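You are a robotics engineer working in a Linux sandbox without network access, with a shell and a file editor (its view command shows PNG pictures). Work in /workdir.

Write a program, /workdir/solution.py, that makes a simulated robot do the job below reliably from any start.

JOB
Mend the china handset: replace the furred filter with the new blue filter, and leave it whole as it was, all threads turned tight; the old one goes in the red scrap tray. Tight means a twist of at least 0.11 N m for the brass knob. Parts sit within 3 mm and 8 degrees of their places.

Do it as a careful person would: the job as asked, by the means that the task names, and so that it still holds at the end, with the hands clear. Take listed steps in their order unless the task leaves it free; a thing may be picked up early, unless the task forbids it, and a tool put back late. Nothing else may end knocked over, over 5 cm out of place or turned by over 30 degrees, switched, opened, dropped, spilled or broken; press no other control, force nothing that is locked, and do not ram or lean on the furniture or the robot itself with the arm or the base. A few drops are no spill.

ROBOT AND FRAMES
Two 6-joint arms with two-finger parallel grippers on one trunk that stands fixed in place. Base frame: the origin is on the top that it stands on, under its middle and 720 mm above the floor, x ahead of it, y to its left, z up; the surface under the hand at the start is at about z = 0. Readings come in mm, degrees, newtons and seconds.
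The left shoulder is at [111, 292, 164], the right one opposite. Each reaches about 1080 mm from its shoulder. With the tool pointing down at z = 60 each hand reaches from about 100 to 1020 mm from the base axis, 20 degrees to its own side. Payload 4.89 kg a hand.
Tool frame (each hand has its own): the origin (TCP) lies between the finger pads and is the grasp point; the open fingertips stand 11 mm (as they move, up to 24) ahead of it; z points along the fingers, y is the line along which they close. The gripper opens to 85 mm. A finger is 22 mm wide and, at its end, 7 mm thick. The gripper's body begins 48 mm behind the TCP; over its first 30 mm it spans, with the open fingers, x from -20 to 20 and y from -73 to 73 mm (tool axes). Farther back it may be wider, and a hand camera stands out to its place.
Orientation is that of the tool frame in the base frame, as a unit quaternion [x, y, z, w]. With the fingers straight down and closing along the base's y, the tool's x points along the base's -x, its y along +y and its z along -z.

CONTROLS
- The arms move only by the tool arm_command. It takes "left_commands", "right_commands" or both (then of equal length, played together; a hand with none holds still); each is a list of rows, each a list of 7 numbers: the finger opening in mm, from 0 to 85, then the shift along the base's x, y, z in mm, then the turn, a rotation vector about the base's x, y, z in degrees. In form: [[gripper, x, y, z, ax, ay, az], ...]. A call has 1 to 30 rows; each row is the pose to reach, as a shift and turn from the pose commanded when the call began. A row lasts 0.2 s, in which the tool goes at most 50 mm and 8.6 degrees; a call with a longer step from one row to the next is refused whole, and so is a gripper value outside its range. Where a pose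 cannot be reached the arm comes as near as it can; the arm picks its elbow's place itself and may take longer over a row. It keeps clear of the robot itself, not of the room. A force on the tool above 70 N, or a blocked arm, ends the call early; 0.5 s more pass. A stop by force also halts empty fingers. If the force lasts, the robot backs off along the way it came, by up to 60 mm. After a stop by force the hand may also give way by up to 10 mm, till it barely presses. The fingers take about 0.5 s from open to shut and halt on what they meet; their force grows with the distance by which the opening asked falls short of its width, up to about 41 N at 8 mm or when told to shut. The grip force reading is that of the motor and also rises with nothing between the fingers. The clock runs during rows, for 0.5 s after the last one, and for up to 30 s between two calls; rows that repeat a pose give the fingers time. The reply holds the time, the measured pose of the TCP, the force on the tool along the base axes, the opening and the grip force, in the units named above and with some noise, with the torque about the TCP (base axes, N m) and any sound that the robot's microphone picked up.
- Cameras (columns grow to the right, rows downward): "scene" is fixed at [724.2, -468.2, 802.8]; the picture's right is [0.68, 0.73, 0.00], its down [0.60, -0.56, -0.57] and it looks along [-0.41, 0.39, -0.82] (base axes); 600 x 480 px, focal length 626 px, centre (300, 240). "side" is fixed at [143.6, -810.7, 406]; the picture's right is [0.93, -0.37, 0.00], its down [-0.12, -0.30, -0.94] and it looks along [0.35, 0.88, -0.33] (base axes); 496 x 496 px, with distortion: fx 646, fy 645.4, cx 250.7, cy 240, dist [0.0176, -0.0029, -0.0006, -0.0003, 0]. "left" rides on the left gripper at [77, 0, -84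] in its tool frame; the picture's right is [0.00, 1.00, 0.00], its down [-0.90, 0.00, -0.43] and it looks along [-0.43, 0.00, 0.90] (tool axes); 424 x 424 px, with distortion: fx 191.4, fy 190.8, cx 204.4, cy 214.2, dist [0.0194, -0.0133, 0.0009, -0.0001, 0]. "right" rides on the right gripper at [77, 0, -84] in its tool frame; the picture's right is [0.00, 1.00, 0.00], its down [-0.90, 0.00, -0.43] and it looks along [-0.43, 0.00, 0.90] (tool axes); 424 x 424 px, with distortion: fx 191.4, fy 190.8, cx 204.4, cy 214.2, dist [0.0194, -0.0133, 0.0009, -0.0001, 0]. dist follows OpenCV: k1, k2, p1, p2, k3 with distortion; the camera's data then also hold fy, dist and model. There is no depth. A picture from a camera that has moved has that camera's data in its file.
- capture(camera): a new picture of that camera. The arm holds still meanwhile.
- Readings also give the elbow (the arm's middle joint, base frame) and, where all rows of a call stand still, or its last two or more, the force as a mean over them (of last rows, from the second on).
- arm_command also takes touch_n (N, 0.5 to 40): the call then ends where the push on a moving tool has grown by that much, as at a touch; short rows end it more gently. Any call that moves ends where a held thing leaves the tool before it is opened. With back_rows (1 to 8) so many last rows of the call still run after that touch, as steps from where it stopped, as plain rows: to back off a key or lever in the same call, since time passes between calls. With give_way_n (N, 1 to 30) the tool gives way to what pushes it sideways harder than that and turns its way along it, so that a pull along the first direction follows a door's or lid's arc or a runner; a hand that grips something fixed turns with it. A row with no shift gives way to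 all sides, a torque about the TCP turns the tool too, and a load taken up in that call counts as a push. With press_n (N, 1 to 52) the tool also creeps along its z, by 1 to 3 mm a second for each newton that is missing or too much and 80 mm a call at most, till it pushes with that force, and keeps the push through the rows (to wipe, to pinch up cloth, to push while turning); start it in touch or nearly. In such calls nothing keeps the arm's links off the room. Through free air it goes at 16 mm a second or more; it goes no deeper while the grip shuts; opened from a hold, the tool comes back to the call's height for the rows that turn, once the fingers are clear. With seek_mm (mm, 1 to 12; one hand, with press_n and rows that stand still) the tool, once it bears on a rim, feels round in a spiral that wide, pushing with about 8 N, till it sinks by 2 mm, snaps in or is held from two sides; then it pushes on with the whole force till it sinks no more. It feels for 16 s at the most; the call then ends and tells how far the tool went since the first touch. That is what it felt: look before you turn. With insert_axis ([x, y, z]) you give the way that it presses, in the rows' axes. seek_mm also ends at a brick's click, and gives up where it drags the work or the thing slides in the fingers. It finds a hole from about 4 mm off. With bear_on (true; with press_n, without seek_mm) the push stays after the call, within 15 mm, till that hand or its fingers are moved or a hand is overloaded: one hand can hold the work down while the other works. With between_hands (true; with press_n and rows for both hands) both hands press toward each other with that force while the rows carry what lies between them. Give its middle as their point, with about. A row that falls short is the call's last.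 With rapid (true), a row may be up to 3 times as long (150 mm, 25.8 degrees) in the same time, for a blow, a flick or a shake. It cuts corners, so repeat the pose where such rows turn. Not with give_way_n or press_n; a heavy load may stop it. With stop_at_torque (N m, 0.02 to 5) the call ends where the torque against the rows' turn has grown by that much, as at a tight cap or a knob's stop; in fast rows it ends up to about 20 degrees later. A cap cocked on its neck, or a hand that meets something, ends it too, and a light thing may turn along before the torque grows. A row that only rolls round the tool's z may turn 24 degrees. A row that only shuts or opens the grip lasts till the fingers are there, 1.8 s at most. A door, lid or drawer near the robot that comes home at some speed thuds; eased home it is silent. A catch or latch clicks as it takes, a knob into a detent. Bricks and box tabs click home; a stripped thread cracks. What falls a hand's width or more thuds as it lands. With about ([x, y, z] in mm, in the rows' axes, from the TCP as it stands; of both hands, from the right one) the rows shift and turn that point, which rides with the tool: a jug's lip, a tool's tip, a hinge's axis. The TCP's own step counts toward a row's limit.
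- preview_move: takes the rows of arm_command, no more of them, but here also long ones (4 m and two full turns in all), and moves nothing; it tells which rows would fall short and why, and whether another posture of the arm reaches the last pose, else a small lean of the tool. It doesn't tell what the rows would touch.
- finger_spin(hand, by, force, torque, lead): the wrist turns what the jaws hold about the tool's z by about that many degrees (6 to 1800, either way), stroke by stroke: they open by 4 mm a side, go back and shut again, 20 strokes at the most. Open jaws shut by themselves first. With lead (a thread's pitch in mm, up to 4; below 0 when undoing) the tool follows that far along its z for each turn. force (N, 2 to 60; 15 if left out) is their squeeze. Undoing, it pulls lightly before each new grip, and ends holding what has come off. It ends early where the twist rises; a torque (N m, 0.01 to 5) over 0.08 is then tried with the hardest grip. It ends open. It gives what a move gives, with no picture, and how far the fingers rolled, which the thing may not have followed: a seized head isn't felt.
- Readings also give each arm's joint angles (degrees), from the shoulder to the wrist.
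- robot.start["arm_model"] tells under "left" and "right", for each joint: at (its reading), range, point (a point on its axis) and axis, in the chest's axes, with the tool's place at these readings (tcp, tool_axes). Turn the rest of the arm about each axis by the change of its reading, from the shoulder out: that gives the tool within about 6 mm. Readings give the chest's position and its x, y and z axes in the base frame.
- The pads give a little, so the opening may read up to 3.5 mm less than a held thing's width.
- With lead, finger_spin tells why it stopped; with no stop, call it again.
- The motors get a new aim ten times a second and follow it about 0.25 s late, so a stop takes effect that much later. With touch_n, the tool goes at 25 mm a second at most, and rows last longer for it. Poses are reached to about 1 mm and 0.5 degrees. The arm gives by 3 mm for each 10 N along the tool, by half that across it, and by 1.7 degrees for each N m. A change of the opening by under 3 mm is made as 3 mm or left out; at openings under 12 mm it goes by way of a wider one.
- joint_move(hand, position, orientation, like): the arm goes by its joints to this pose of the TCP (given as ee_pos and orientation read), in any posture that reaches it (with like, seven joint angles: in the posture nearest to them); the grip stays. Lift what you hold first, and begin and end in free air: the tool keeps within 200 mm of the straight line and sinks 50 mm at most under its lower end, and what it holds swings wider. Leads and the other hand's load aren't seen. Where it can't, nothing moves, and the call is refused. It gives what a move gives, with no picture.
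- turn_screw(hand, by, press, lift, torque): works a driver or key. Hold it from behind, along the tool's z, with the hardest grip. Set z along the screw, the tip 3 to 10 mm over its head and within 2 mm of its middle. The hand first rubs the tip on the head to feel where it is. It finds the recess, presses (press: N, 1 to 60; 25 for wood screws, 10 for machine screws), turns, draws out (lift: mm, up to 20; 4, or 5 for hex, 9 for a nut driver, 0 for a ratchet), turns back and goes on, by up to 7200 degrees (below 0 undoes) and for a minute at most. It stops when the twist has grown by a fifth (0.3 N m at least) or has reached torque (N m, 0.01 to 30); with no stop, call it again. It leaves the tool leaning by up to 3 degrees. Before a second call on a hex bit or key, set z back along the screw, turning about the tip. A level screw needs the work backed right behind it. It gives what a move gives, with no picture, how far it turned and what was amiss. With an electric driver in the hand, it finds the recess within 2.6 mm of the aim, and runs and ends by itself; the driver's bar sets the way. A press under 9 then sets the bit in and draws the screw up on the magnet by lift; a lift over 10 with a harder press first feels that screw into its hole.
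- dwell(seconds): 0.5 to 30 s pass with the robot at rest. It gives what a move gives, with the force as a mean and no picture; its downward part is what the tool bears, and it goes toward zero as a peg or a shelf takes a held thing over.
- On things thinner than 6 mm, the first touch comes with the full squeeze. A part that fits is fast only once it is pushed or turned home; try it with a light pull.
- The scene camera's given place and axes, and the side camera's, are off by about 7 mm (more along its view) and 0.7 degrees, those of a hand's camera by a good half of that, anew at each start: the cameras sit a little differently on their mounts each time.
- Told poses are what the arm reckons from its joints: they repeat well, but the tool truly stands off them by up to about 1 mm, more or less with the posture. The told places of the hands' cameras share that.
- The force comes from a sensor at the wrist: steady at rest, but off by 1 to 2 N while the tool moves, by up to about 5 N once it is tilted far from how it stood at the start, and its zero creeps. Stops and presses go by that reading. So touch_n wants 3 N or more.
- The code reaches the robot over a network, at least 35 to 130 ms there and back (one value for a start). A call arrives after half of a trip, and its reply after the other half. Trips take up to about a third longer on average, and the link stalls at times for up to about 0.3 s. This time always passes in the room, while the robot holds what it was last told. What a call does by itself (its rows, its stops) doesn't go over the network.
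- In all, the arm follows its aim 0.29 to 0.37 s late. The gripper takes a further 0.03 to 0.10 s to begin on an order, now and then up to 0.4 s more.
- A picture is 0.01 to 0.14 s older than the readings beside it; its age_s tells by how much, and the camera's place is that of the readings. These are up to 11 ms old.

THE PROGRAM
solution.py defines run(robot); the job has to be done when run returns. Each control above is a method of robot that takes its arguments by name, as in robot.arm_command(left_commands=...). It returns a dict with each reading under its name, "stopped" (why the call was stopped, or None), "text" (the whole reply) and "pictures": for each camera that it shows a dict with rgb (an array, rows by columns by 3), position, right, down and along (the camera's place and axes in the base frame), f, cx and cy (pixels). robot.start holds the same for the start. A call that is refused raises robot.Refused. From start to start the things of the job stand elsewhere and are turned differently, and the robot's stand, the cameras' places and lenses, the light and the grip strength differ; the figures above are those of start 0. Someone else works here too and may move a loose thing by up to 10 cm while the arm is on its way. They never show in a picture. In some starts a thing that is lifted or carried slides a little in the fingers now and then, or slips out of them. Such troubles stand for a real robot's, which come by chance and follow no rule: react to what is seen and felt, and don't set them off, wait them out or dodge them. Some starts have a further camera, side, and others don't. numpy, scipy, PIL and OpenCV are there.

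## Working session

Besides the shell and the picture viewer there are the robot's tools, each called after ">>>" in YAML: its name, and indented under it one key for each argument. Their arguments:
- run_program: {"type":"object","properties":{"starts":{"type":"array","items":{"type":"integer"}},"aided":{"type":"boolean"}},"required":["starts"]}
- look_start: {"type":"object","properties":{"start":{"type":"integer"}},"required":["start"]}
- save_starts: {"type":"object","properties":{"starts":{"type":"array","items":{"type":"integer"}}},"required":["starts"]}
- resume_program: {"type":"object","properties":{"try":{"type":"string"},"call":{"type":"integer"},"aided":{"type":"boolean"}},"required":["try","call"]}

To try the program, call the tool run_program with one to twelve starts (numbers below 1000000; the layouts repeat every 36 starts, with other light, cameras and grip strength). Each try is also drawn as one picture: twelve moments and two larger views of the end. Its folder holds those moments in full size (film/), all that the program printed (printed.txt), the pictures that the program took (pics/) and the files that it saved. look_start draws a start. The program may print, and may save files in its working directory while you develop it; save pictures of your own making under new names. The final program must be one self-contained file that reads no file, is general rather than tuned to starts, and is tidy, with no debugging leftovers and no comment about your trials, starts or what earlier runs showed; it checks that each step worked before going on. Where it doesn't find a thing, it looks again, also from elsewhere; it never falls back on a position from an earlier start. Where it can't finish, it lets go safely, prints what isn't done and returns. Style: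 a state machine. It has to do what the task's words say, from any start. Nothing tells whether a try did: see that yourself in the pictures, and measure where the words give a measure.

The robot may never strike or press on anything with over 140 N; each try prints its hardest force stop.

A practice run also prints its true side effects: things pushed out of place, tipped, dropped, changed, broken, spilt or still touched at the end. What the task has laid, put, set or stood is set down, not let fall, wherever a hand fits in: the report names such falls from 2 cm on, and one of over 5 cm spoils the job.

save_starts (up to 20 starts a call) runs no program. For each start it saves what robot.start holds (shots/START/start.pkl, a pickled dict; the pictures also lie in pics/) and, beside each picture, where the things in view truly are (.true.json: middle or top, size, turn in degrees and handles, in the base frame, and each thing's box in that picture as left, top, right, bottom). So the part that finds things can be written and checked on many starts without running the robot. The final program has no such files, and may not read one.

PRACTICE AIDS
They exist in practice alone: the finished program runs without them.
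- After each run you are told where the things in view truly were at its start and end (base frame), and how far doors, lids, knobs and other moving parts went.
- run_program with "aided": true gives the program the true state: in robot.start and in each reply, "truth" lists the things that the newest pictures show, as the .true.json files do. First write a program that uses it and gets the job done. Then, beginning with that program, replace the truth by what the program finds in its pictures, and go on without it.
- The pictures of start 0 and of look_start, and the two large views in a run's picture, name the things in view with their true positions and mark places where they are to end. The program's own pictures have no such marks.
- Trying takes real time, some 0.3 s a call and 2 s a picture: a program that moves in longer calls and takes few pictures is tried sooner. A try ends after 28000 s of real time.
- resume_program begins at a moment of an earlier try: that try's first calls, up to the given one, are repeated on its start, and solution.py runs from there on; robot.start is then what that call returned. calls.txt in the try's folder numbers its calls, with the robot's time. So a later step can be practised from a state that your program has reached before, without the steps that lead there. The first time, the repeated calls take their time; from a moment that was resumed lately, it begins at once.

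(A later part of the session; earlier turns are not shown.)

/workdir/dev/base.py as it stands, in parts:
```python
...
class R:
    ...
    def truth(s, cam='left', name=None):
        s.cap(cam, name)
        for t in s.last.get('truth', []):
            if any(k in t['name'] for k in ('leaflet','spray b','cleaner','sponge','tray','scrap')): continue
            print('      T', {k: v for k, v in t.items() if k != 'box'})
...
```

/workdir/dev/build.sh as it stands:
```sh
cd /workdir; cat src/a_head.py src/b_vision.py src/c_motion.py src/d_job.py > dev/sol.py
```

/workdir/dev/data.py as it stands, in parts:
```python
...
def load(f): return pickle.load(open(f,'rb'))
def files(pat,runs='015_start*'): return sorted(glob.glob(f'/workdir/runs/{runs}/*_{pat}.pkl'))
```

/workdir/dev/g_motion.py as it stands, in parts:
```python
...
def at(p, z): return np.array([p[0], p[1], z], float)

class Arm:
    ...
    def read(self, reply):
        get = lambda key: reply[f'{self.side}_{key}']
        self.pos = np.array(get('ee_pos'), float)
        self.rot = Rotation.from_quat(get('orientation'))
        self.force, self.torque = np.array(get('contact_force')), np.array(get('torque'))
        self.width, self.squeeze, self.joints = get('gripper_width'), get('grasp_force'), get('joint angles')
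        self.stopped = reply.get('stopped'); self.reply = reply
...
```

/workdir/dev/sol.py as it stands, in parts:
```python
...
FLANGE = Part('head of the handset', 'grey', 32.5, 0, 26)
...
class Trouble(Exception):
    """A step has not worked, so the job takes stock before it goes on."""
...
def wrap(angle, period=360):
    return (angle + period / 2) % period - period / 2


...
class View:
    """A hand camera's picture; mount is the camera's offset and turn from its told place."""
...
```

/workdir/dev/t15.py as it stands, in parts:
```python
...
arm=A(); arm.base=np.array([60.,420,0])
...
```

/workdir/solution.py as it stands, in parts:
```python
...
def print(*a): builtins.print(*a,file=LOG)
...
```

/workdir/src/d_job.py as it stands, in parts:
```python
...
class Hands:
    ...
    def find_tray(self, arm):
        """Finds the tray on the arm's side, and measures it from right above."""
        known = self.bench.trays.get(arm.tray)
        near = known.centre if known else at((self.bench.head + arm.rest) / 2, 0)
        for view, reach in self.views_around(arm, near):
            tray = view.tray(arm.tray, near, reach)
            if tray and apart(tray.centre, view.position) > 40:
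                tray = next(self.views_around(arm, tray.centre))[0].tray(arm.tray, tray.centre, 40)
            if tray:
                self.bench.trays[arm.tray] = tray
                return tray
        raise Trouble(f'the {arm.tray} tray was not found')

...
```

```bash
cd /workdir && python3 - <<'E'
import re
p='src/d_job.py'
s=open(p).read()
s=s.replace("near = known.centre if known else at((self.bench.head + arm.rest) / 2, 0)","near = known.centre if known else self.bench.head + [30, math.copysign(280, arm.base[1]), 0]")
open(p,'w').write(s)
E
cat dev/build.sh; cat dev/t15.py; sed -n 1,60p dev/g_motion.py; ls runs; ls runs/015_start36 | head -20; ls runs/015_start36/pics | head
```

```text
cd /workdir; cat src/a_head.py src/b_vision.py src/c_motion.py src/d_job.py > dev/sol.py
from sol import *
import json,glob,pickle,time
np.set_printoptions(suppress=True,precision=0,linewidth=170)
class A: pass
arm=A(); arm.base=np.array([60.,420,0])
for n in range(36):
    T={}
    for f in glob.glob(f'/workdir/shots/{n}/pics/*.true.json'):
        for t in json.load(open(f))['things']: T[t['name']]=t
    s=pickle.load(open(f'/workdir/shots/{n}/start.pkl','rb'))
    assert np.allclose(s['chest axes'],np.eye(3),atol=.01) and np.allclose(s['arm_model']['right']['point'][0],[60,-420,0],atol=1),s['chest axes']
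    try: H=np.array(T['spray rose']['centre']); W=T['white spares tray']; F=np.array(T['blue filter']['centre']); Rd=T['scrap']
    except KeyError as e: print(n,'missing',e); continue
    b=Bench(); b.head=at(H,0); b.bearing=-90; b.far=H[0]+FREE_AHEAD; b.trays={'white':Tray(at(W['centre'],4),W['yaw']),'red':Tray(np.array(Rd['top']),Rd['yaw'])}
    b.loose[NEW]=b.resting(NEW,F); out=[]; t0=time.time()
    for p in(KNOB,ROSE,NOZZLE,SWIRL):
        sp=b.free_spot(arm,p,Grip()); b.loose[p]=at(sp,p.height); out.append((sp-b.head)[:2])
    t1=time.time(); g=b.grips(arm,NEW,[])[0]; t2=time.time()
    re=''
    if g.lean or g.offset:
        F0=b.loose.pop(NEW); re=(b.free_spot(arm,NEW,Grip(g.yaw if g.lean else 0,g.lean,g.offset))-b.head)[:2]; b.loose[NEW]=F0
    print(n,H[:2],'W',(np.array(W['centre'])-H)[:2],'R',(np.array(Rd['top'])-H)[:2],'F',(F-W['centre'])[:2],*out,f'y{g.yaw} l{g.lean} o{g.offset:.0f} g{g.gap} room {b.room(NEW,b.loose[NEW],g):.1f}',re,f'{t1-t0:.1f} {t2-t1:.1f}')
import math, pickle
import cv2
import numpy as np
from scipy.spatial.transform import Rotation

DOWN = Rotation.from_quat([0, 1, 0, 0])
UP = np.array([0., 0., 1.])
BASES = {'left': np.array([60., 420.]), 'right': np.array([60., -420.])}
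def heading(d): return np.array([math.cos(math.radians(d)), math.sin(math.radians(d)), 0.])
def attitude(yaw=0., lean=0., toward=None):
    return np.array([yaw, *(lean * heading((yaw if toward is None else toward) + 90)[:2])])
def rotation(att):
    return Rotation.from_rotvec([att[1], att[2], 0], degrees=True) * Rotation.from_euler('z', att[0], degrees=True) * DOWN
def tool_axis(att): return rotation(att).apply(UP)
def reach_of_tips(w): return math.sqrt(57.5 ** 2 - (w / 2 - 5.5) ** 2) - 33
def at(p, z): return np.array([p[0], p[1], z], float)

class Arm:
    def __init__(self, robot, side):
        self.robot, self.side = robot, side
        self.read(robot.start); self.sync()
        self.opening = min(85., self.width)
    def read(self, reply):
        get = lambda key: reply[f'{self.side}_{key}']
        self.pos = np.array(get('ee_pos'), float)
        self.rot = Rotation.from_quat(get('orientation'))
        self.force, self.torque = np.array(get('contact_force')), np.array(get('torque'))
        self.width, self.squeeze, self.joints = get('gripper_width'), get('grasp_force'), get('joint angles')
        self.stopped = reply.get('stopped'); self.reply = reply
    def measured_attitude(self):
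        tilt = Rotation.align_vectors([-self.rot.apply(UP)], [UP])[0]
        yaw = (tilt.inv() * self.rot * DOWN.inv()).as_rotvec(degrees=True)[2]
        rough = (self.joints[6] - self.joints[0]) * (1 if self.side == 'left' else -1)
        return np.array([yaw + 360 * round((rough - yaw) / 360), *tilt.as_rotvec(degrees=True)[:2]])
    def sync(self):
        self.aim, self.att = self.pos.copy(), self.measured_attitude()
    def row(self, pos, att):
        turn = (rotation(att) * rotation(self.att).inv()).as_rotvec(degrees=True)
        return [float(v) for v in (self.opening, *(pos - self.aim), *turn)]
    def can_reach(self, *poses):
        reply = self.robot.preview_move(**{self.side + '_commands': [self.row(*p) for p in poses]})
        return 'fall short' not in reply['text']
    def go(self, *points, att=None, step=45., rest=1, **guards):
        att = self.att if att is None else att
        path, pos, now = [], self.aim, self.att
        for point in points:
            turn = np.linalg.norm(att - now)
            n = max(1, math.ceil(np.linalg.norm(point - pos) / step), math.ceil(turn / 8))
            path += [(pos + (point - pos) * k / n, now + (att - now) * k / n) for k in range(1, n + 1)]
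            pos, now = point, att
        while path:
            size = 20 if np.abs(self.att - att).max() > 150 else 30 - rest
            part, path = path[:size], path[size:]
            rows = [self.row(*p) for p in part]
            self.read(self.robot.arm_command(**{self.side + '_commands': rows + rows[-1:] * rest}, **guards))
            if self.stopped or np.linalg.norm(self.pos - part[-1][0]) > 3:
                print('   !', self.side, (self.stopped or '')[:75], self.pos, np.round(part[-1][0],1), self.force)
                self.sync()
                return False
            self.aim = part[-1][0] + 0.2 * (self.pos - part[-1][0])
003_start0
004_start0
005_start0
006_start0
007_start0
008_start0
009_start0
010_start0
011_start0
012_start4
013_start14
013_start4
014_start14
014_start4
015_start101
015_start14
015_start36
015_start40
015_start43
015_start47
015_start55
015_start58
015_start64
015_start69
001_surveyL.pkl
002_surveyR.pkl
003_cal0.pkl
004_cal1.pkl
005_cal2.pkl
006_cal3.pkl
007_hold0.pkl
008_look_knob.pkl
009_off_knob.pkl
010_lift_knob.pkl
011_over_knob.pkl
012_low_knob.pkl
013_put_knob.pkl
014_look_rose.pkl
015_grip_rose.pkl
016_lift_rose.pkl
017_over_rose.pkl
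018_low_rose.pkl
019_put_rose.pkl
020_look_black.pkl
000_left.json
000_left.png
000_right.json
000_right.png
000_scene.json
000_scene.png
000_side.json
000_side.png
005_left.json
005_left.png
```

```bash
cd /workdir && cat > dev/wrap.py <<'E'


# ---- DEV LOGGING WRAPPER
import pickle, traceback, time as _time
_run = run
_LOG = None
def _log(*a):
    _LOG.write(' '.join(str(x) for x in a) + '\n'); _LOG.flush()
def _f(v, n=1):
    return '[' + ' '.join(f'{x:.{n}f}' for x in np.ravel(v)) + ']'
class _Spy:
    def __init__(s, robot):
        s.r, s.start, s.Refused, s.n, s.t, s.truth = robot, robot.start, robot.Refused, 0, 0, None
    def __getattr__(s, name):
        def call(**kw):
            s.n += 1
            try:
                rep = getattr(s.r, name)(**kw)
            except s.r.Refused as e:
                _log(f'  #{s.n} {name} REFUSED {e}'); raise
            s.t = rep.get('time', s.t)
            if name == 'preview_move':
                if 'fall short' in rep['text']: _log(f'  #{s.n} preview short', rep['text'][:150].replace('\n', ' '))
                return rep
            if name == 'capture':
                cam = kw['camera']
                s.truth = rep.get('truth')
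                pickle.dump(dict(pic=rep['pictures'][cam], truth=s.truth), open(f'p{s.n:03d}_{cam}.pkl', 'wb'))
                _log(f'  #{s.n} capture {cam}')
                return rep
            side = kw.get('hand') or ('left' if 'left_commands' in kw else 'right')
            rows = kw.get(side + '_commands')
            extra = {k: v for k, v in kw.items() if not k.endswith('commands') and k != 'hand'}
            _log(f'  #{s.n} t{s.t:.0f} {name[:4]} {side[0]}', f'{len(rows)}r {_f(rows[-1], 0)}' if rows else '', extra or '',
                 '->', _f(rep[side + '_ee_pos']), 'w', rep[side + '_gripper_width'], 'g', rep[side + '_grasp_force'],
                 'F', _f(rep[side + '_contact_force'], 0), 'Tz', rep[side + '_torque'][2],
                 ('STOP ' + rep['stopped'][:90]) if rep.get('stopped') else '',
                 ('rolled %s' % rep.get('fingers rolled')) if name == 'finger_spin' else '',
                 *[f'{k}={rep[k]}' for k in rep if 'sound' in k or 'heard' in k])
            return rep
        return call
_NAMES = {'furred filter': 'furred', 'blue filter': 'blue filter', 'green swirl disc': 'green', 'black nozzle disc': 'black', 'spray rose': 'rose', 'brass knob': 'knob', 'head of the handset': 'rose'}
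def _patch(spy):
    measure = View.measure
    def m(self, part, guess):
        seen = measure(self, part, guess)
        tr = ''
        if spy.truth:
            things = spy.truth['things'] if isinstance(spy.truth, dict) else spy.truth
            for t in things:
                if _NAMES[part.name] in t['name'] and 'centre' in t and part is not FLANGE:
                    tr = f"true {_f(t['centre'])} yaw {t.get('yaw')}"
        _log('     measure', part.name, _f(guess), '->', seen and f'{_f(seen.top)} s{seen.score:.2f} tilt {seen.tilt:.1f} spin {seen.spin:.1f}', tr)
        return seen
    View.measure = m
    def trace(cls, name, show=lambda r: ''):
        fn = getattr(cls, name)
        def w(self, *a, **k):
            _log(f'* {name}', *[getattr(x, 'name', getattr(x, 'side', None)) or (_f(x) if isinstance(x, np.ndarray) else x) for x in a])
            r = fn(self, *a, **k)
            if show(r): _log(f'   = {name}', show(r))
            return r
        w.__name__ = name
        setattr(cls, name, w)
    for name in 'survey unscrew strip scrap fit tighten inspect recover search calibrate grasp slip_on steady_handle park'.split():
        trace(Job, name)
    trace(Job, 'find_tray', lambda t: f'{_f(t.centre)} {t.yaw:.1f}')
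    trace(Job, 'pick_up', str); trace(Job, 'knob_resists', str); trace(Job, 'lower', str)
    trace(Job, 'aim_at_stud', lambda r: _f(r[0]) + _f(r[1]))
    init = Trouble.__init__
    def ti(self, *a):
        _log('!!! TROUBLE', *a); Exception.__init__(self, *a)
    Trouble.__init__ = ti
    fm = fit_mount
    def f(*a):
        r = fm(*a); _log('   = mount', _f(r[0], 2), _f(r[1])); return r
    globals()['fit_mount'] = f
def run(robot):
    global _LOG
    _LOG = open('log.txt', 'w')
    np.set_printoptions(suppress=True, precision=1)
    spy = _Spy(robot); _patch(spy)
    try:
        _run(spy)
    except Exception:
        _log(traceback.format_exc()); print(traceback.format_exc()[-600:])
    print('calls', spy.n, 'time', spy.t)
E
cat > dev/build.sh <<'E'
cd /workdir; cat src/a_head.py src/b_vision.py src/c_motion.py src/d_job.py > dev/sol.py
if [ "$1" = dev ]; then cat dev/sol.py dev/wrap.py > solution.py; fi
if [ "$1" = final ]; then cp dev/sol.py solution.py; fi
E
cp solution.py dev/old_gather_solution.py; sh dev/build.sh dev; python3 -c "import solution"; python3 - <<'E'
import pickle
d=pickle.load(open('/workdir/runs/015_start36/003_cal0.pkl','rb'))
print(type(d), d.keys() if hasattr(d,'keys') else len(d))
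t=d['truth'] if 'truth' in d else None
print(type(t)); print(str(t)[:1500])
E
tail -5 runs/015_start36/calls.txt; python3 -m pyflakes dev/sol.py 2>&1 | head
```

```text
<class 'dict'> dict_keys(['pic', 'read', 'cap', 'T'])
<class 'NoneType'>
None
250 614.5 s arm_command
251 614.5 s capture
252 615.9 s arm_command
253 617.8 s arm_command
254 617.8 s capture
python3.13: No module named pyflakes
```

```bash
cd /workdir && grep -n "truth" dev/gather.py | head; python3 - <<'E'
import pickle
d=pickle.load(open('/workdir/runs/015_start36/003_cal0.pkl','rb'))
print(str(d['T'])[:1800]); print(d['cap'].keys() if hasattr(d['cap'],'keys') else d['cap'])
E
```

```text
12:        for t in o.get('truth',[]):
{'body': {'name': 'china handset body', 'centre': [298.0, 70.0, 33.0], 'size': [208.0, 65.0, 66.0], 'yaw': -90.0, 'tilt': 0, 'foot_top_z': [0.0, 66.0]}, 'new': {'name': 'blue filter', 'centre': [288.0, 397.0, 9.0], 'size': [44.0, 44.0, 9.0], 'yaw': 180.0, 'tilt': 0, 'foot_top_z': [4.0, 13.0]}, 'rose': {'name': 'spray rose', 'centre': [298.0, 142.0, 42.0], 'size': [58.0, 58.0, 31.0], 'yaw': -90.0, 'tilt': 0, 'foot_top_z': [26.0, 57.0]}, 'knob': {'name': 'brass knob', 'centre': [298.0, 142.0, 64.0], 'size': [20.0, 20.0, 14.0], 'yaw': -90.0, 'tilt': 0, 'foot_top_z': [57.0, 72.0]}, 'red': {'name': 'scrap', 'top': [305.0, -176.0, 4.0], 'size': [134.0, 114.0], 'yaw': -110.0}, 'white': {'name': 'white spares tray', 'centre': [303.0, 352.0, 8.0], 'size': [140.0, 120.0, 16.0], 'yaw': -95.0, 'tilt': 0, 'foot_top_z': [0.0, 16.0]}}
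dict_keys(['stopped', 'text', 'taken', 'truth'])
```

>>> run_program:
  starts: [144,148,158]
  aided: true

```text
start 144: the program ran to its end; ended at 756 s after 277 calls; force stops 0; side effects: none; picture: runs/016_start144/film.png
truly, at the start (base frame, mm): china handset body middle [298.0, 70.0, 33.0], turned -90.0 degrees; blue filter middle [288.0, 397.0, 9.0], turned 180.0 degrees; spray rose middle [298.0, 142.0, 42.0], turned -90.0 degrees; brass knob middle [298.0, 142.0, 64.0], turned -90.0 degrees; scrap top [305.0, -176.0, 4.0], turned -110.0 degrees; bathroom cleaner spray middle [661.0, 350.0, 374.0], turned -180.0 degrees; glass cleaner spray middle [661.0, 480.0, 374.0], turned -180.0 degrees; cleaning sponge middle [650.0, 230.0, 277.0]; tile sponge middle [650.0, 110.0, 277.0]; handset leaflet middle [622.0, -180.0, 133.0], turned -90.0 degrees; red scrap tray middle [305.0, -176.0, 8.0], turned -110.0 degrees; white spares tray middle [303.0, 352.0, 8.0], turned -95.0 degrees
truly, at the end (base frame, mm): china handset body middle [301.0, 72.0, 33.0], turned -90.0 degrees; blue filter middle [301.0, 144.0, 31.0], turned -180.0 degrees; spray rose middle [300.0, 144.0, 42.0], turned -89.0 degrees; brass knob middle [301.0, 144.0, 64.0], turned -104.0 degrees; furred filter middle [306.0, -176.0, 9.0], turned -89.0 degrees; scrap top [305.0, -176.0, 4.0], turned -110.0 degrees; white spares tray middle [303.0, 352.0, 8.0], turned -95.0 degrees; glass cleaner spray middle [661.0, 480.0, 374.0], turned -180.0 degrees; bathroom cleaner spray middle [661.0, 350.0, 374.0], turned -180.0 degrees; red scrap tray middle [305.0, -176.0, 8.0], turned -110.0 degrees; cleaning sponge middle [650.0, 230.0, 277.0]; handset leaflet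 middle [622.0, -180.0, 133.0], turned -90.0 degrees; tile sponge middle [650.0, 110.0, 277.0]
The handset is mended, and the furred filter lies in the scrap tray.
calls 277 time 755.5

start 148: the program ran to its end; ended at 577 s after 332 calls; force stops 0; side effects: none; picture: runs/016_start148/film.png
truly, at the start (base frame, mm): china handset body middle [198.0, -130.0, 33.0], turned -90.0 degrees; blue filter middle [146.0, 157.0, 5.0], turned 165.0 degrees; spray rose middle [198.0, -58.0, 42.0], turned -90.0 degrees; brass knob middle [198.0, -58.0, 64.0], turned -90.0 degrees; scrap top [248.0, -433.0, 4.0], turned -97.0 degrees; tile sponge middle [550.0, -90.0, 277.0]; cleaning sponge middle [550.0, 30.0, 277.0]; bathroom cleaner spray middle [561.0, 150.0, 374.0], turned -180.0 degrees; handset leaflet middle [485.0, -403.0, 133.0], turned -88.0 degrees; glass cleaner spray middle [561.0, 280.0, 374.0], turned -180.0 degrees; red scrap tray middle [248.0, -433.0, 8.0], turned -97.0 degrees
truly, at the end (base frame, mm): china handset body middle [197.0, -130.0, 33.0], turned -89.0 degrees; blue filter middle [146.0, 157.0, 5.0], turned 165.0 degrees; green swirl disc middle [326.0, 21.0, 5.0], turned -88.0 degrees; black nozzle disc middle [335.0, -68.0, 5.0], turned -89.0 degrees; spray rose middle [276.0, -29.0, 16.0], turned -87.0 degrees; brass knob middle [228.0, 21.0, 7.0], turned -78.0 degrees; furred filter middle [268.0, -433.0, 9.0], turned -92.0 degrees; scrap top [248.0, -433.0, 4.0], turned -97.0 degrees; red scrap tray middle [248.0, -433.0, 8.0], turned -97.0 degrees; handset leaflet middle [485.0, -403.0, 133.0], turned -88.0 degrees; glass cleaner spray middle [561.0, 280.0, 374.0], turned -180.0 degrees; cold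 tap tray middle [358.0, -520.0, -122.0], turned -90.0 degrees; guest towel middle [531.0, 683.0, 341.0], its own corners [[543.0, 546.0, 218.0], [556.0, 817.0, 226.0], [522.0, 815.0, 224.0], [514.0, 550.0, 228.0]], 12% lying open; bathroom cleaner spray middle [561.0, 150.0, 374.0], turned -180.0 degrees; fuse carrier tray middle [53.0, -265.0, -118.0], turned -90.0 degrees; tile sponge middle [550.0, -90.0, 277.0]
scrap: the furred filter was not found
recover: the furred filter was not found
recover: the furred filter was not found
recover: the furred filter was not found
recover: the furred filter was not found
recover: the furred filter was not found
recover: the furred filter was not found
Not done: scrapping the furred filter, fitting the blue filter, fitting the green swirl disc, fitting the black nozzle disc, fitting the spray rose, fitting the brass knob, tightening the knob, the last check
calls 332 time 576.5

start 158: the program ran to its end; ended at 817 s after 420 calls; force stops 0; side effects: none; picture: runs/016_start158/film.png
truly, at the start (base frame, mm): china handset body middle [298.0, -30.0, 33.0], turned -90.0 degrees; blue filter middle [290.0, 256.0, 9.0], turned 157.0 degrees; spray rose middle [298.0, 42.0, 42.0], turned -90.0 degrees; brass knob middle [298.0, 42.0, 64.0], turned -90.0 degrees; scrap top [334.0, -339.0, 4.0], turned -124.0 degrees; bathroom cleaner spray middle [661.0, 250.0, 374.0], turned -180.0 degrees; cleaning sponge middle [650.0, 130.0, 277.0]; tile sponge middle [650.0, 10.0, 277.0]; glass cleaner spray middle [661.0, 380.0, 374.0], turned -180.0 degrees; handset leaflet middle [580.0, -334.0, 133.0], turned -96.0 degrees; red scrap tray middle [334.0, -339.0, 8.0], turned -124.0 degrees; white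 spares tray middle [321.0, 212.0, 8.0], turned -91.0 degrees
truly, at the end (base frame, mm): china handset body middle [298.0, -62.0, 33.0], turned -89.0 degrees; blue filter middle [449.0, 117.0, 16.0], turned 112.0 degrees; green swirl disc middle [428.0, 21.0, 5.0], turned -89.0 degrees; black nozzle disc middle [218.0, 132.0, 5.0], turned -84.0 degrees; spray rose middle [368.0, 60.0, 16.0], turned -109.0 degrees; brass knob middle [218.0, 72.0, 7.0], turned -91.0 degrees; furred filter middle [334.0, -338.0, 9.0], turned -89.0 degrees; scrap top [334.0, -339.0, 4.0], turned -124.0 degrees; white spares tray middle [436.0, 71.0, 27.0], turned -62.0 degrees; red scrap tray middle [334.0, -339.0, 8.0], turned -124.0 degrees; handset leaflet middle [580.0, -334.0, 133.0], turned -96.0 degrees; tile sponge middle [650.0, 10.0, 277.0]; cleaning sponge middle [650.0, 130.0, 277.0]
fit: the handset is not where it was
fit: the blue filter has slipped out of the fingers
fit: the blue filter could not be picked up
fit: the blue filter could not be picked up
fit: the blue filter could not be picked up
fit: the blue filter could not be picked up
Not done: fitting the blue filter, fitting the green swirl disc, fitting the black nozzle disc, fitting the spray rose, fitting the brass knob, tightening the knob, the last check
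calls 420 time 816.7
```

```bash
cd /workdir; grep -n -v "^  #" runs/016_start158/log.txt | cut -c1-190 | sed -n 1,175p
```

```text
1:* survey
4:* search left spray rose [250.0 40.0 57.0]
9:     measure spray rose [299.5 43.0 57.0] -> [302.1 42.1 49.9] s0.95 tilt 0.4 spin 90.3 true [298.0 42.0 42.0] yaw -90.0
10:* calibrate right
14:     measure spray rose [296.1 42.1 57.0] -> [292.0 42.2 66.3] s0.93 tilt 0.3 spin 89.8 true [298.0 42.0 42.0] yaw -90.0
17:     measure spray rose [292.0 42.2 57.0] -> [292.0 41.9 65.3] s0.87 tilt 1.3 spin 89.8 true [298.0 42.0 42.0] yaw -90.0
20:     measure spray rose [296.5 43.7 57.0] -> [296.6 48.0 66.4] s0.88 tilt 0.4 spin 89.9 true [298.0 42.0 42.0] yaw -90.0
23:     measure spray rose [296.5 42.2 57.0] -> [291.8 42.2 66.4] s0.92 tilt 0.2 spin 89.8 true [298.0 42.0 42.0] yaw -90.0
26:     measure spray rose [298.0 42.2 57.0] -> [297.5 37.4 66.4] s0.92 tilt 0.6 spin 89.8 true [298.0 42.0 42.0] yaw -90.0
27:   = mount [0.17 0.75 10.72 -0.03 -0.11 -0.09] [297.1 42.7 0.0]
28:* find_tray right
33:   = find_tray [332.9 -337.3 4.0] 55.5
34:* calibrate left
38:     measure spray rose [300.1 42.7 57.0] -> [302.4 42.1 49.9] s0.95 tilt 0.3 spin 90.3 true [298.0 42.0 42.0] yaw -90.0
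41:     measure spray rose [300.9 42.1 57.0] -> [301.9 41.2 49.0] s0.93 tilt 1.3 spin 90.4 true [298.0 42.0 42.0] yaw -90.0
44:     measure spray rose [297.9 43.6 57.0] -> [297.8 36.7 50.0] s0.95 tilt 0.5 spin 90.4 true [298.0 42.0 42.0] yaw -90.0
47:     measure spray rose [293.4 42.1 57.0] -> [302.1 42.2 49.9] s0.96 tilt 0.4 spin 90.3 true [298.0 42.0 42.0] yaw -90.0
50:     measure spray rose [296.4 45.1 57.0] -> [296.9 46.3 50.3] s0.96 tilt 0.4 spin 90.3 true [298.0 42.0 42.0] yaw -90.0
51:   = mount [-0.92 -1.76 -8.28 0.15 -0.17 -0.33] [297.3 41.6 0.0]
52:* find_tray left
57:   = find_tray [320.1 211.6 4.0] 89.3
58:* search left blue filter [320.1 211.6 13.0]
63:     measure blue filter [288.6 256.6 13.0] -> [290.4 255.8 10.2] s0.96 tilt 0.8 spin -24.2 true [290.0 256.0 9.0] yaw 157.0
66:     measure spray rose [297.3 41.6 57.0] -> [297.3 41.8 56.7] s0.95 tilt 0.1 spin 90.1 true [298.0 42.0 42.0] yaw -90.0
68:     measure spray rose [297.1 41.8 57.0] -> [297.4 41.8 56.8] s0.95 tilt 0.2 spin 90.1 true [298.0 42.0 42.0] yaw -90.0
69:* unscrew
72:     measure spray rose [297.3 41.8 57.0] -> [297.4 41.8 56.8] s0.95 tilt 0.2 spin 90.1 true [298.0 42.0 42.0] yaw -90.0
73:* steady_handle
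75:     measure spray rose [297.2 41.8 57.0] -> [297.3 41.8 56.8] s0.95 tilt 0.2 spin 90.1 true [298.0 42.0 42.0] yaw -90.0
78:     measure spray rose [297.2 41.8 57.0] -> [297.3 41.7 56.8] s0.95 tilt 0.2 spin 90.1 true [298.0 42.0 42.0] yaw -90.0
82:     measure spray rose [297.2 41.7 57.0] -> [297.4 41.9 56.7] s0.95 tilt 0.1 spin 90.5 true [298.0 42.0 42.0] yaw -90.0
83:* grasp left brass knob [297.2 41.9 71.5]
91:* park left
92:* lower left [217.2 71.9 0.0] [0.0 0.0 0.0]
97:   = lower True
106:     measure brass knob [214.6 70.2 14.5] -> [217.5 71.1 14.5] s0.82 tilt 0.0 spin 0.0 true [218.0 72.0 7.0] yaw -91.0
107:* strip
110:     measure spray rose [297.2 41.9 57.0] -> [297.0 41.9 56.9] s0.96 tilt 0.1 spin 90.7 true [297.0 42.0 42.0] yaw -89.0
111:* grasp left spray rose [297.0 41.9 57.0]
115:* park left
116:* lower left [377.0 71.9 0.0] [0.0 0.0 0.0]
121:   = lower True
126:     measure spray rose [375.5 71.3 31.0] -> [376.9 70.8 30.7] s0.95 tilt 0.2 spin 90.7 true [377.0 71.0 16.0] yaw -89.0
127:* strip
130:     measure black nozzle disc [294.0 41.9 53.0] -> [296.5 42.0 53.1] s0.98 tilt 0.1 spin 90.7 true [297.0 42.0 49.0] yaw -89.0
131:* grasp left black nozzle disc [296.5 42.0 53.0]
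135:* park left
136:* lower left [216.5 132.0 0.0] [0.0 0.0 0.0]
141:   = lower True
146:     measure black nozzle disc [215.3 132.1 9.0] -> [216.9 131.6 9.0] s0.97 tilt 0.3 spin 96.5 true [218.0 132.0 5.0] yaw -84.0
147:* strip
150:     measure green swirl disc [295.0 42.0 44.0] -> [297.2 41.7 43.4] s0.97 tilt 1.0 spin 4.1 true [297.0 42.0 40.0] yaw -89.0
151:* grasp left green swirl disc [296.8 41.7 44.0]
155:* park left
156:* lower left [426.8 21.7 0.0] [0.0 0.0 0.0]
161:   = lower True
166:     measure green swirl disc [426.1 21.7 9.0] -> [427.1 21.6 8.6] s0.97 tilt 1.6 spin 3.9 true [428.0 22.0 5.0] yaw -89.0
167:* scrap
168:* find_tray right
172:   = find_tray [332.6 -337.4 4.0] 55.5
175:     measure head of the handset [295.3 43.2 26.0] -> [296.1 43.0 26.0] s0.75 tilt 0.0 spin 0.0 
176:* grasp right furred filter [296.1 43.0 35.0]
180:* lower right [332.6 -337.4 4.0] [0.0 0.0 0.0]
185:   = lower True
190:     measure furred filter [333.0 -337.4 13.0] -> [334.4 -337.6 13.0] s0.83 tilt 0.0 spin 0.0 true [334.0 -338.0 9.0] yaw -89.0
191:* find_tray right
194:   = find_tray [332.9 -337.3 4.0] 55.5
195:* fit
197:* pick_up left blue filter
202:     measure blue filter [289.2 255.8 13.0] -> [289.8 255.9 12.2] s0.95 tilt 1.4 spin -13.6 true [290.0 256.0 9.0] yaw 157.0
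203:* grasp left blue filter [289.3 255.9 13.0] Grip(yaw=0, lean=0, offset=np.float64(0.0), gap=6.5)
207:   = pick_up True
210:* aim_at_stud
212:!!! TROUBLE the handset is not where it was
213:* recover
214:* park left
215:* lower left [436.1 103.0 0.0] [0.0 0.0 0.0]
219:   = lower False
220:* lower left [426.1 153.0 0.0] [0.0 0.0 0.0]
224:   = lower False
229:* search left blue filter [426.1 152.7 9.0]
234:     measure blue filter [444.1 146.7 9.0] -> [433.0 144.3 35.3] s0.93 tilt 18.5 spin -7.2 true [432.0 145.0 32.0] yaw 152.0
237:* search left head of the handset [296.1 43.0 26.0]
242:     measure head of the handset [296.1 10.0 26.0] -> [296.9 9.6 26.0] s0.83 tilt 0.0 spin 0.0 
244:     measure head of the handset [296.9 9.6 26.0] -> [296.8 9.6 26.0] s0.83 tilt 0.0 spin 0.0 
245:* fit
246:* pick_up left blue filter
251:     measure blue filter [446.5 142.8 9.0] -> [433.5 144.3 34.8] s0.93 tilt 17.7 spin -16.4 true [432.0 145.0 32.0] yaw 152.0
252:* grasp left blue filter [433.5 144.3 34.8] Grip(yaw=0, lean=0, offset=np.float64(0.0), gap=6.5)
256:   = pick_up False
257:* park left
258:* lower left [206.8 9.6 0.0] [0.0 0.0 0.0]
261:!!! TROUBLE the blue filter has slipped out of the fingers
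262:* recover
267:* search left blue filter [206.7 9.6 9.0]
278:     measure blue filter [442.2 107.1 9.0] -> [438.2 106.6 24.2] s0.94 tilt 20.5 spin 42.0 true [437.0 106.0 22.0] yaw 111.0
281:     measure head of the handset [296.8 9.6 26.0] -> [296.9 9.7 26.0] s0.81 tilt 0.0 spin 0.0 
283:     measure head of the handset [296.9 9.7 26.0] -> [296.8 9.7 26.0] s0.81 tilt 0.0 spin 0.0 
284:* fit
285:* pick_up left blue filter
290:     measure blue filter [444.2 106.6 9.0] -> [437.9 106.5 24.7] s0.92 tilt 21.3 spin -1565992.8 true [437.0 106.0 22.0] yaw 111.0
291:* grasp left blue filter [437.9 106.5 24.7] Grip(yaw=0, lean=0, offset=np.float64(0.0), gap=6.5)
300:     measure blue filter [445.7 106.6 9.0] -> [439.5 109.0 23.9] s0.93 tilt 19.9 spin 10304.4 true [438.0 109.0 21.0] yaw 112.0
301:* grasp left blue filter [439.5 109.0 23.9] Grip(yaw=-20, lean=0, offset=np.float64(0.0), gap=6.5)
310:* search left blue filter [438.2 106.6 9.0]
316:     measure blue filter [454.7 115.6 9.0] -> [452.3 115.2 17.5] s0.94 tilt 20.2 spin 61.5 true [450.0 115.0 16.0] yaw 113.0
317:* find_tray left
324:   = find_tray [433.6 70.0 4.0] 118.2
329:     measure blue filter [452.3 112.2 13.0] -> [451.1 115.1 19.9] s0.95 tilt 19.5 spin 71.6 true [450.0 115.0 16.0] yaw 113.0
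330:* grasp left blue filter [451.1 115.1 19.9] Grip(yaw=-60, lean=0, offset=np.float64(0.0), gap=6.5)
339:     measure blue filter [447.8 118.2 13.0] -> [450.2 115.6 19.8] s0.97 tilt 19.2 spin 702.5 true [450.0 115.0 16.0] yaw 113.0
340:* grasp left blue filter [450.2 115.6 19.8] Grip(yaw=120, lean=0, offset=np.float64(0.0), gap=6.5)
349:     measure blue filter [452.3 112.2 13.0] -> [450.8 115.3 20.6] s0.95 tilt 20.1 spin 24.9 true [450.0 115.0 16.0] yaw 112.0
350:* grasp left blue filter [450.8 115.3 20.6] Grip(yaw=-40, lean=0, offset=np.float64(9.9), gap=6.5)
355:!!! TROUBLE the blue filter could not be picked up
356:* recover
359:     measure head of the handset [296.8 9.7 26.0] -> [297.2 9.8 26.0] s0.81 tilt 0.0 spin 0.0 
361:     measure head of the handset [297.2 9.8 26.0] -> [297.1 9.8 26.0] s0.82 tilt 0.0 spin 0.0 
362:* fit
363:* pick_up left blue filter
368:     measure blue filter [450.8 112.2 13.0] -> [450.7 115.0 19.9] s0.95 tilt 19.7 spin 257.8 true [450.0 115.0 16.0] yaw 112.0
369:* grasp left blue filter [450.7 115.0 19.9] Grip(yaw=-60, lean=0, offset=np.float64(0.0), gap=6.5)
378:     measure blue filter [447.8 118.2 13.0] -> [450.2 115.6 20.1] s0.97 tilt 19.4 spin 257.4 true [450.0 115.0 16.0] yaw 112.0
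379:* grasp left blue filter [450.2 115.6 20.1] Grip(yaw=120, lean=0, offset=np.float64(0.0), gap=6.5)
388:     measure blue filter [452.3 112.2 13.0] -> [450.8 115.2 20.6] s0.95 tilt 20.0 spin 24.9 true [450.0 115.0 16.0] yaw 112.0
389:* grasp left blue filter [450.8 115.2 20.6] Grip(yaw=-40, lean=0, offset=np.float64(9.9), gap=6.5)
398:     measure blue filter [450.8 112.2 13.0] -> [450.8 114.8 19.5] s0.96 tilt 18.8 spin -44.9 true [450.0 115.0 16.0] yaw 112.0
399:* grasp left blue filter [450.8 114.8 19.5] Grip(yaw=-80, lean=0, offset=np.float64(-9.9), gap=6.5)
408:     measure blue filter [453.8 118.2 13.0] -> [451.4 115.9 18.9] s0.93 tilt 20.2 spin 155.2 true [450.0 115.0 16.0] yaw 112.0
409:* grasp left blue filter [451.4 115.9 18.9] Grip(yaw=45, lean=0, offset=np.float64(-9.9), gap=3.5)
418:     measure blue filter [447.8 119.7 13.0] -> [449.8 117.0 19.8] s0.97 tilt 19.4 spin -131.0 true [449.0 117.0 16.0] yaw 113.0
419:* grasp left blue filter [449.8 117.0 19.8] Grip(yaw=100, lean=0, offset=np.float64(9.9), gap=6.5)
424:!!! TROUBLE the blue filter could not be picked up
425:* recover
428:     measure head of the handset [297.1 9.8 26.0] -> [296.8 9.6 26.0] s0.82 tilt 0.0 spin 0.0 
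430:     measure head of the handset [296.8 9.6 26.0] -> [296.9 9.6 26.0] s0.82 tilt 0.0 spin 0.0 
431:* fit
432:* pick_up left blue filter
437:     measure blue filter [450.8 113.7 13.0] -> [450.3 116.8 19.9] s0.96 tilt 19.5 spin 23.3 true [449.0 117.0 16.0] yaw 113.0
438:* grasp left blue filter [450.3 116.8 19.9] Grip(yaw=-60, lean=0, offset=np.float64(0.0), gap=6.5)
447:     measure blue filter [446.3 119.7 13.0] -> [449.5 117.2 20.1] s0.97 tilt 19.2 spin -126.3 true [449.0 117.0 16.0] yaw 113.0
453:     measure blue filter [448.0 118.7 13.0] -> [449.8 117.0 20.1] s0.97 tilt 19.8 spin -221.6 true [449.0 117.0 16.0] yaw 113.0
454:* grasp left blue filter [449.8 117.0 20.1] Grip(yaw=120, lean=0, offset=np.float64(0.0), gap=6.5)
463:     measure blue filter [451.0 114.2 13.0] -> [450.0 116.7 20.1] s0.96 tilt 19.7 spin -0.8 true [449.0 117.0 16.0] yaw 113.0
464:* grasp left blue filter [450.0 116.7 20.1] Grip(yaw=-40, lean=0, offset=np.float64(14.08), gap=6.5)
473:     measure blue filter [451.0 120.2 13.0] -> [450.5 117.5 19.1] s0.92 tilt 20.0 spin -128.2 true [449.0 117.0 16.0] yaw 113.0
474:* grasp left blue filter [450.5 117.5 19.1] Grip(yaw=60, lean=0, offset=np.float64(-14.08), gap=6.5)
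483:     measure blue filter [448.0 114.2 13.0] -> [450.1 116.7 20.4] s0.98 tilt 19.4 spin -603.4 true [449.0 117.0 16.0] yaw 113.0
484:* grasp left blue filter [450.1 116.7 20.4] Grip(yaw=-120, lean=0, offset=np.float64(14.08), gap=6.5)
489:!!! TROUBLE the blue filter could not be picked up
490:* recover
493:     measure head of the handset [296.9 9.6 26.0] -> [297.0 9.6 26.0] s0.82 tilt 0.0 spin 0.0 
495:     measure head of the handset [297.0 9.6 26.0] -> [296.9 9.6 26.0] s0.81 tilt 0.0 spin 0.0 
496:* fit
497:* pick_up left blue filter
502:     measure blue filter [451.0 114.2 13.0] -> [450.2 116.5 19.9] s0.95 tilt 19.2 spin 20.9 true [449.0 117.0 16.0] yaw 113.0
503:* grasp left blue filter [450.2 116.5 19.9] Grip(yaw=-60, lean=0, offset=np.float64(0.0), gap=6.5)
512:     measure blue filter [448.0 118.7 13.0] -> [449.7 117.1 19.8] s0.97 tilt 19.4 spin 196.9 true [449.0 117.0 16.0] yaw 113.0
513:* grasp left blue filter [449.7 117.1 19.8] Grip(yaw=120, lean=0, offset=np.float64(0.0), gap=6.5)
522:     measure blue filter [451.0 114.2 13.0] -> [450.0 116.6 19.9] s0.96 tilt 19.6 spin -68.6 true [449.0 117.0 16.0] yaw 113.0
523:* grasp left blue filter [450.0 116.6 19.9] Grip(yaw=-40, lean=0, offset=np.float64(14.08), gap=6.5)
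532:     measure blue filter [451.0 120.2 13.0] -> [450.3 117.7 18.7] s0.93 tilt 19.8 spin 83.0 true [449.0 117.0 16.0] yaw 112.0
533:* grasp left blue filter [450.3 117.7 18.7] Grip(yaw=60, lean=0, offset=np.float64(-14.08), gap=6.5)
542:     measure blue filter [448.0 114.2 13.0] -> [450.0 116.6 19.9] s0.98 tilt 19.4 spin -220.2 true [449.0 117.0 16.0] yaw 112.0
543:* grasp left blue filter [450.0 116.6 19.9] Grip(yaw=-120, lean=0, offset=np.float64(14.08), gap=6.5)
552:     measure blue filter [446.5 118.7 13.0] -> [449.2 117.3 19.9] s0.98 tilt 18.8 spin 167.2 true [449.0 117.0 16.0] yaw 112.0
553:* grasp left blue filter [449.2 117.3 19.9] Grip(yaw=140, lean=0, offset=np.float64(-14.08), gap=6.5)
558:!!! TROUBLE the blue filter could not be picked up
559:* recover
562:     measure head of the handset [296.9 9.6 26.0] -> [296.8 10.1 26.0] s0.81 tilt 0.0 spin 0.0 
564:     measure head of the handset [296.8 10.1 26.0] -> [296.9 9.6 26.0] s0.82 tilt 0.0 spin 0.0 
```

View /workdir/runs/016_start158/film.png

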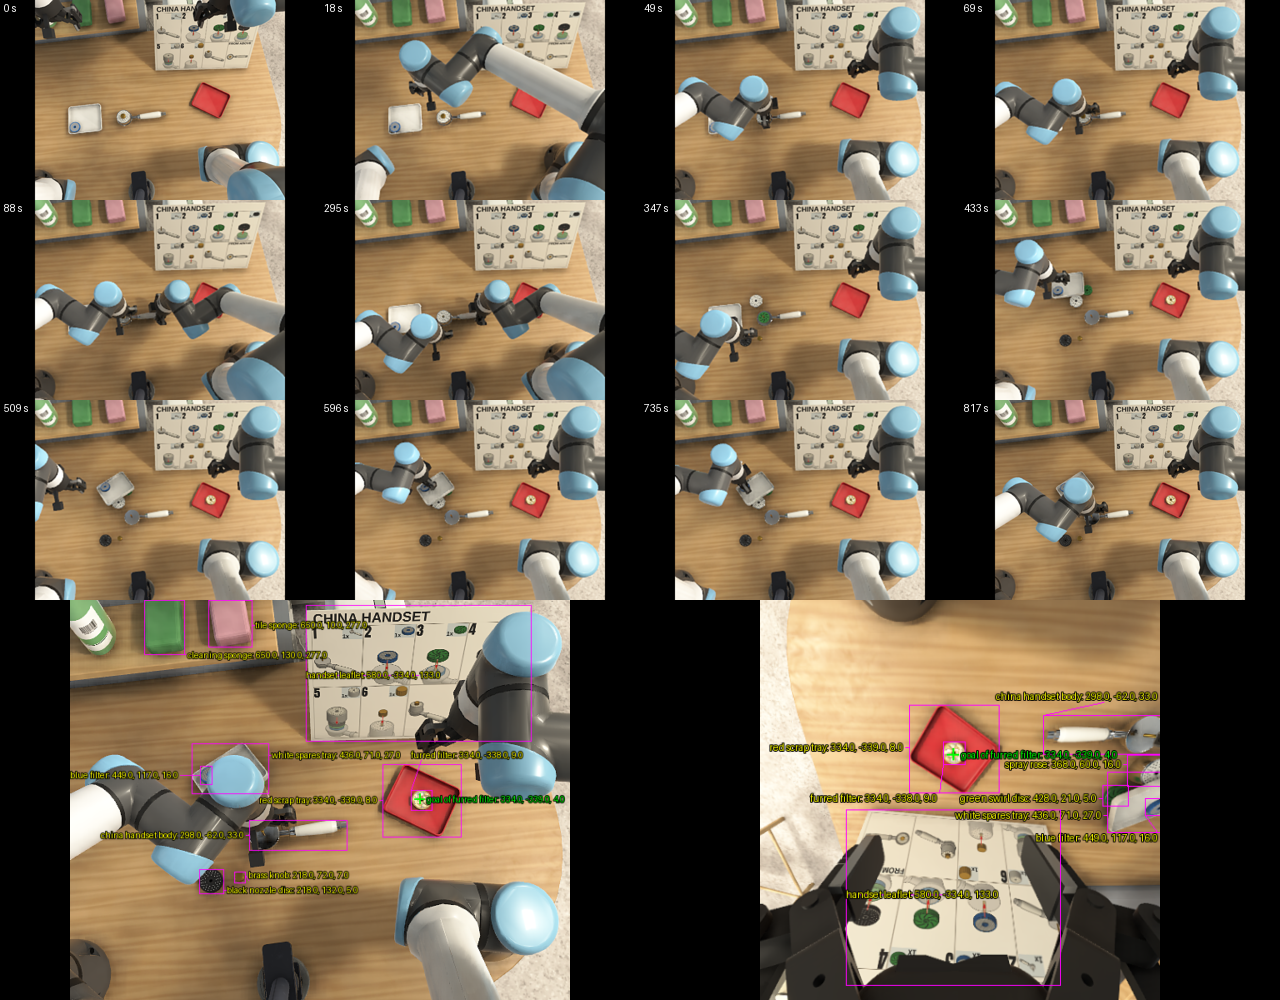

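```bash
cd /workdir && sed -n 197,212p runs/016_start158/log.txt | cut -c1-200; ls runs/016_start158/*.pkl | sed -n 28,40p | xargs -n1 basename | tr '\n' ' '; cat > dev/pk.py <<'E'
import sys,pickle,numpy as np
from PIL import Image,ImageDraw
out,cols,scale=sys.argv[1],int(sys.argv[2]),float(sys.argv[3]); files=sys.argv[4:]
crop=None
if files[0].startswith('crop='): crop=eval(files[0][5:]); files=files[1:]
ims=[]
for f in files:
    im=Image.fromarray(pickle.load(open(f,'rb'))['pic']['rgb'])
    if crop: im=im.crop(crop)
    im=im.resize((int(im.width*scale),int(im.height*scale)),Image.LANCZOS); ImageDraw.Draw(im).text((3,3),f.split('start')[-1],fill=(255,255,0)); ims.append(im)
w,h=ims[0].size; M=Image.new('RGB',(w*cols,h*((len(ims)+cols-1)//cols)))
for i,im in enumerate(ims): M.paste(im,(w*(i%cols),h*(i//cols)))
M.save(out)
E
grep -n "furred\|TROUBLE" runs/016_start148/log.txt | cut -c1-170 | head -12
```

```text
* pick_up left blue filter
  #130 t399 arm_ l 7r [85 -61 -164 -195 0 0 0]  -> [288.4 255.6 104.6] w 84.8 g 0.1 F [-0 1 0] Tz -0.05  
  #132 t401 arm_ l 2r [64 0 0 0 0 0 0]  -> [288.5 255.8 104.7] w 64.0 g 0.2 F [0 1 0] Tz -0.05  
  #133 t402 arm_ l 3r [64 0 0 -37 0 0 0]  -> [288.9 255.7 68.2] w 64.0 g 0.0 F [-0 0 0] Tz -0.02  
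  #134 capture left
     measure blue filter [289.2 255.8 13.0] -> [289.8 255.9 12.2] s0.95 tilt 1.4 spin -13.6 true [290.0 256.0 9.0] yaw 157.0
* grasp left blue filter [289.3 255.9 13.0] Grip(yaw=0, lean=0, offset=np.float64(0.0), gap=6.5)
  #135 t404 arm_ l 2r [57 0 0 -24 0 0 0]  -> [289.4 255.7 44.2] w 56.9 g 0.0 F [-1 0 0] Tz -0.01  
  #136 t405 arm_ l 4r [57 -0 0 -17 0 0 0] {'touch_n': 6} -> [289.0 255.8 27.5] w 56.9 g 0.0 F [-1 0 0] Tz -0.03  
  #137 t411 arm_ l 3r [0 0 0 0 0 0 0]  -> [288.9 255.8 27.6] w 43.6 g 33.1 F [-0 0 -0] Tz -0.03  
   = pick_up True
  #138 t413 arm_ l 5r [0 0 0 38 0 0 0]  -> [288.4 256.0 65.3] w 43.6 g 33.2 F [0 0 -2] Tz -0.02  
  #139 t416 arm_ l 8r [0 42 -213 32 0 0 0]  -> [330.8 42.5 97.2] w 43.6 g 33.0 F [-1 0 -1] Tz -0.02  
* aim_at_stud
  #140 capture left
!!! TROUBLE the handset is not where it was
p086_left.pkl p097_left.pkl p099_left.pkl p110_left.pkl p113_right.pkl p115_right.pkl p126_right.pkl p128_right.pkl p134_left.pkl p140_left.pkl p150_left.pkl p152_left.pkl p154_left.pkl 178:* grasp right furred filter [195.0 -58.2 35.0]
192:     measure furred filter [267.7 -432.9 13.0] -> None true [268.0 -433.0 9.0] yaw -92.0
193:* search right furred filter [267.7 -432.9 13.0]
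218:     measure furred filter [267.7 -432.9 13.0] -> None true [268.0 -433.0 9.0] yaw -92.0
221:!!! TROUBLE the furred filter was not found
225:* search right furred filter [267.7 -432.9 13.0]
240:     measure furred filter [267.7 -432.9 13.0] -> None true [268.0 -433.0 9.0] yaw -92.0
249:     measure furred filter [267.7 -432.9 13.0] -> None true [268.0 -433.0 9.0] yaw -92.0
254:     measure furred filter [267.7 -432.9 13.0] -> None true [268.0 -433.0 9.0] yaw -92.0
257:!!! TROUBLE the furred filter was not found
261:     measure furred filter [267.7 -432.9 13.0] -> None true [268.0 -433.0 9.0] yaw -92.0
262:* search right furred filter [267.7 -432.9 13.0]
```

```bash
cd /workdir && sed -n 186,193p runs/016_start148/log.txt | cut -c1-150; n=$(sed -n 191p runs/016_start148/log.txt | sed 's/.*#\([0-9]*\).*/\1/'); python3 dev/pk.py /tmp/a.png 3 1 runs/016_start158/p134_left.pkl runs/016_start158/p140_left.pkl runs/016_start148/p$(printf %03d $n)_right.pkl
```

```text
  #124 t376 arm_ r 11r [0 0 0 -23 0 0 0] {'touch_n': 4} -> [273.1 -433.2 31.7] w 44.2 g 41.6 F [-1 0 4] Tz -0.02 STOP stopped in row 6 (right hand): t
   = lower True
  #125 t377 arm_ r 3r [57 0 0 0 0 0 0]  -> [273.1 -433.2 31.7] w 57.0 g 0.1 F [-1 -0 1] Tz -0.04  
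  #126 t378 arm_ r 3r [57 0 0 73 0 0 0]  -> [272.8 -432.9 105.5] w 57.0 g 0.1 F [-0 -1 1] Tz -0.05  
  #127 t380 arm_ r 3r [85 54 0 -0 -1 -13 4]  -> [326.7 -432.8 105.4] w 85.1 g 0.0 F [-0 0 0] Tz -0.02  
  #128 capture right
     measure furred filter [267.7 -432.9 13.0] -> None true [268.0 -433.0 9.0] yaw -92.0
* search right furred filter [267.7 -432.9 13.0]
```

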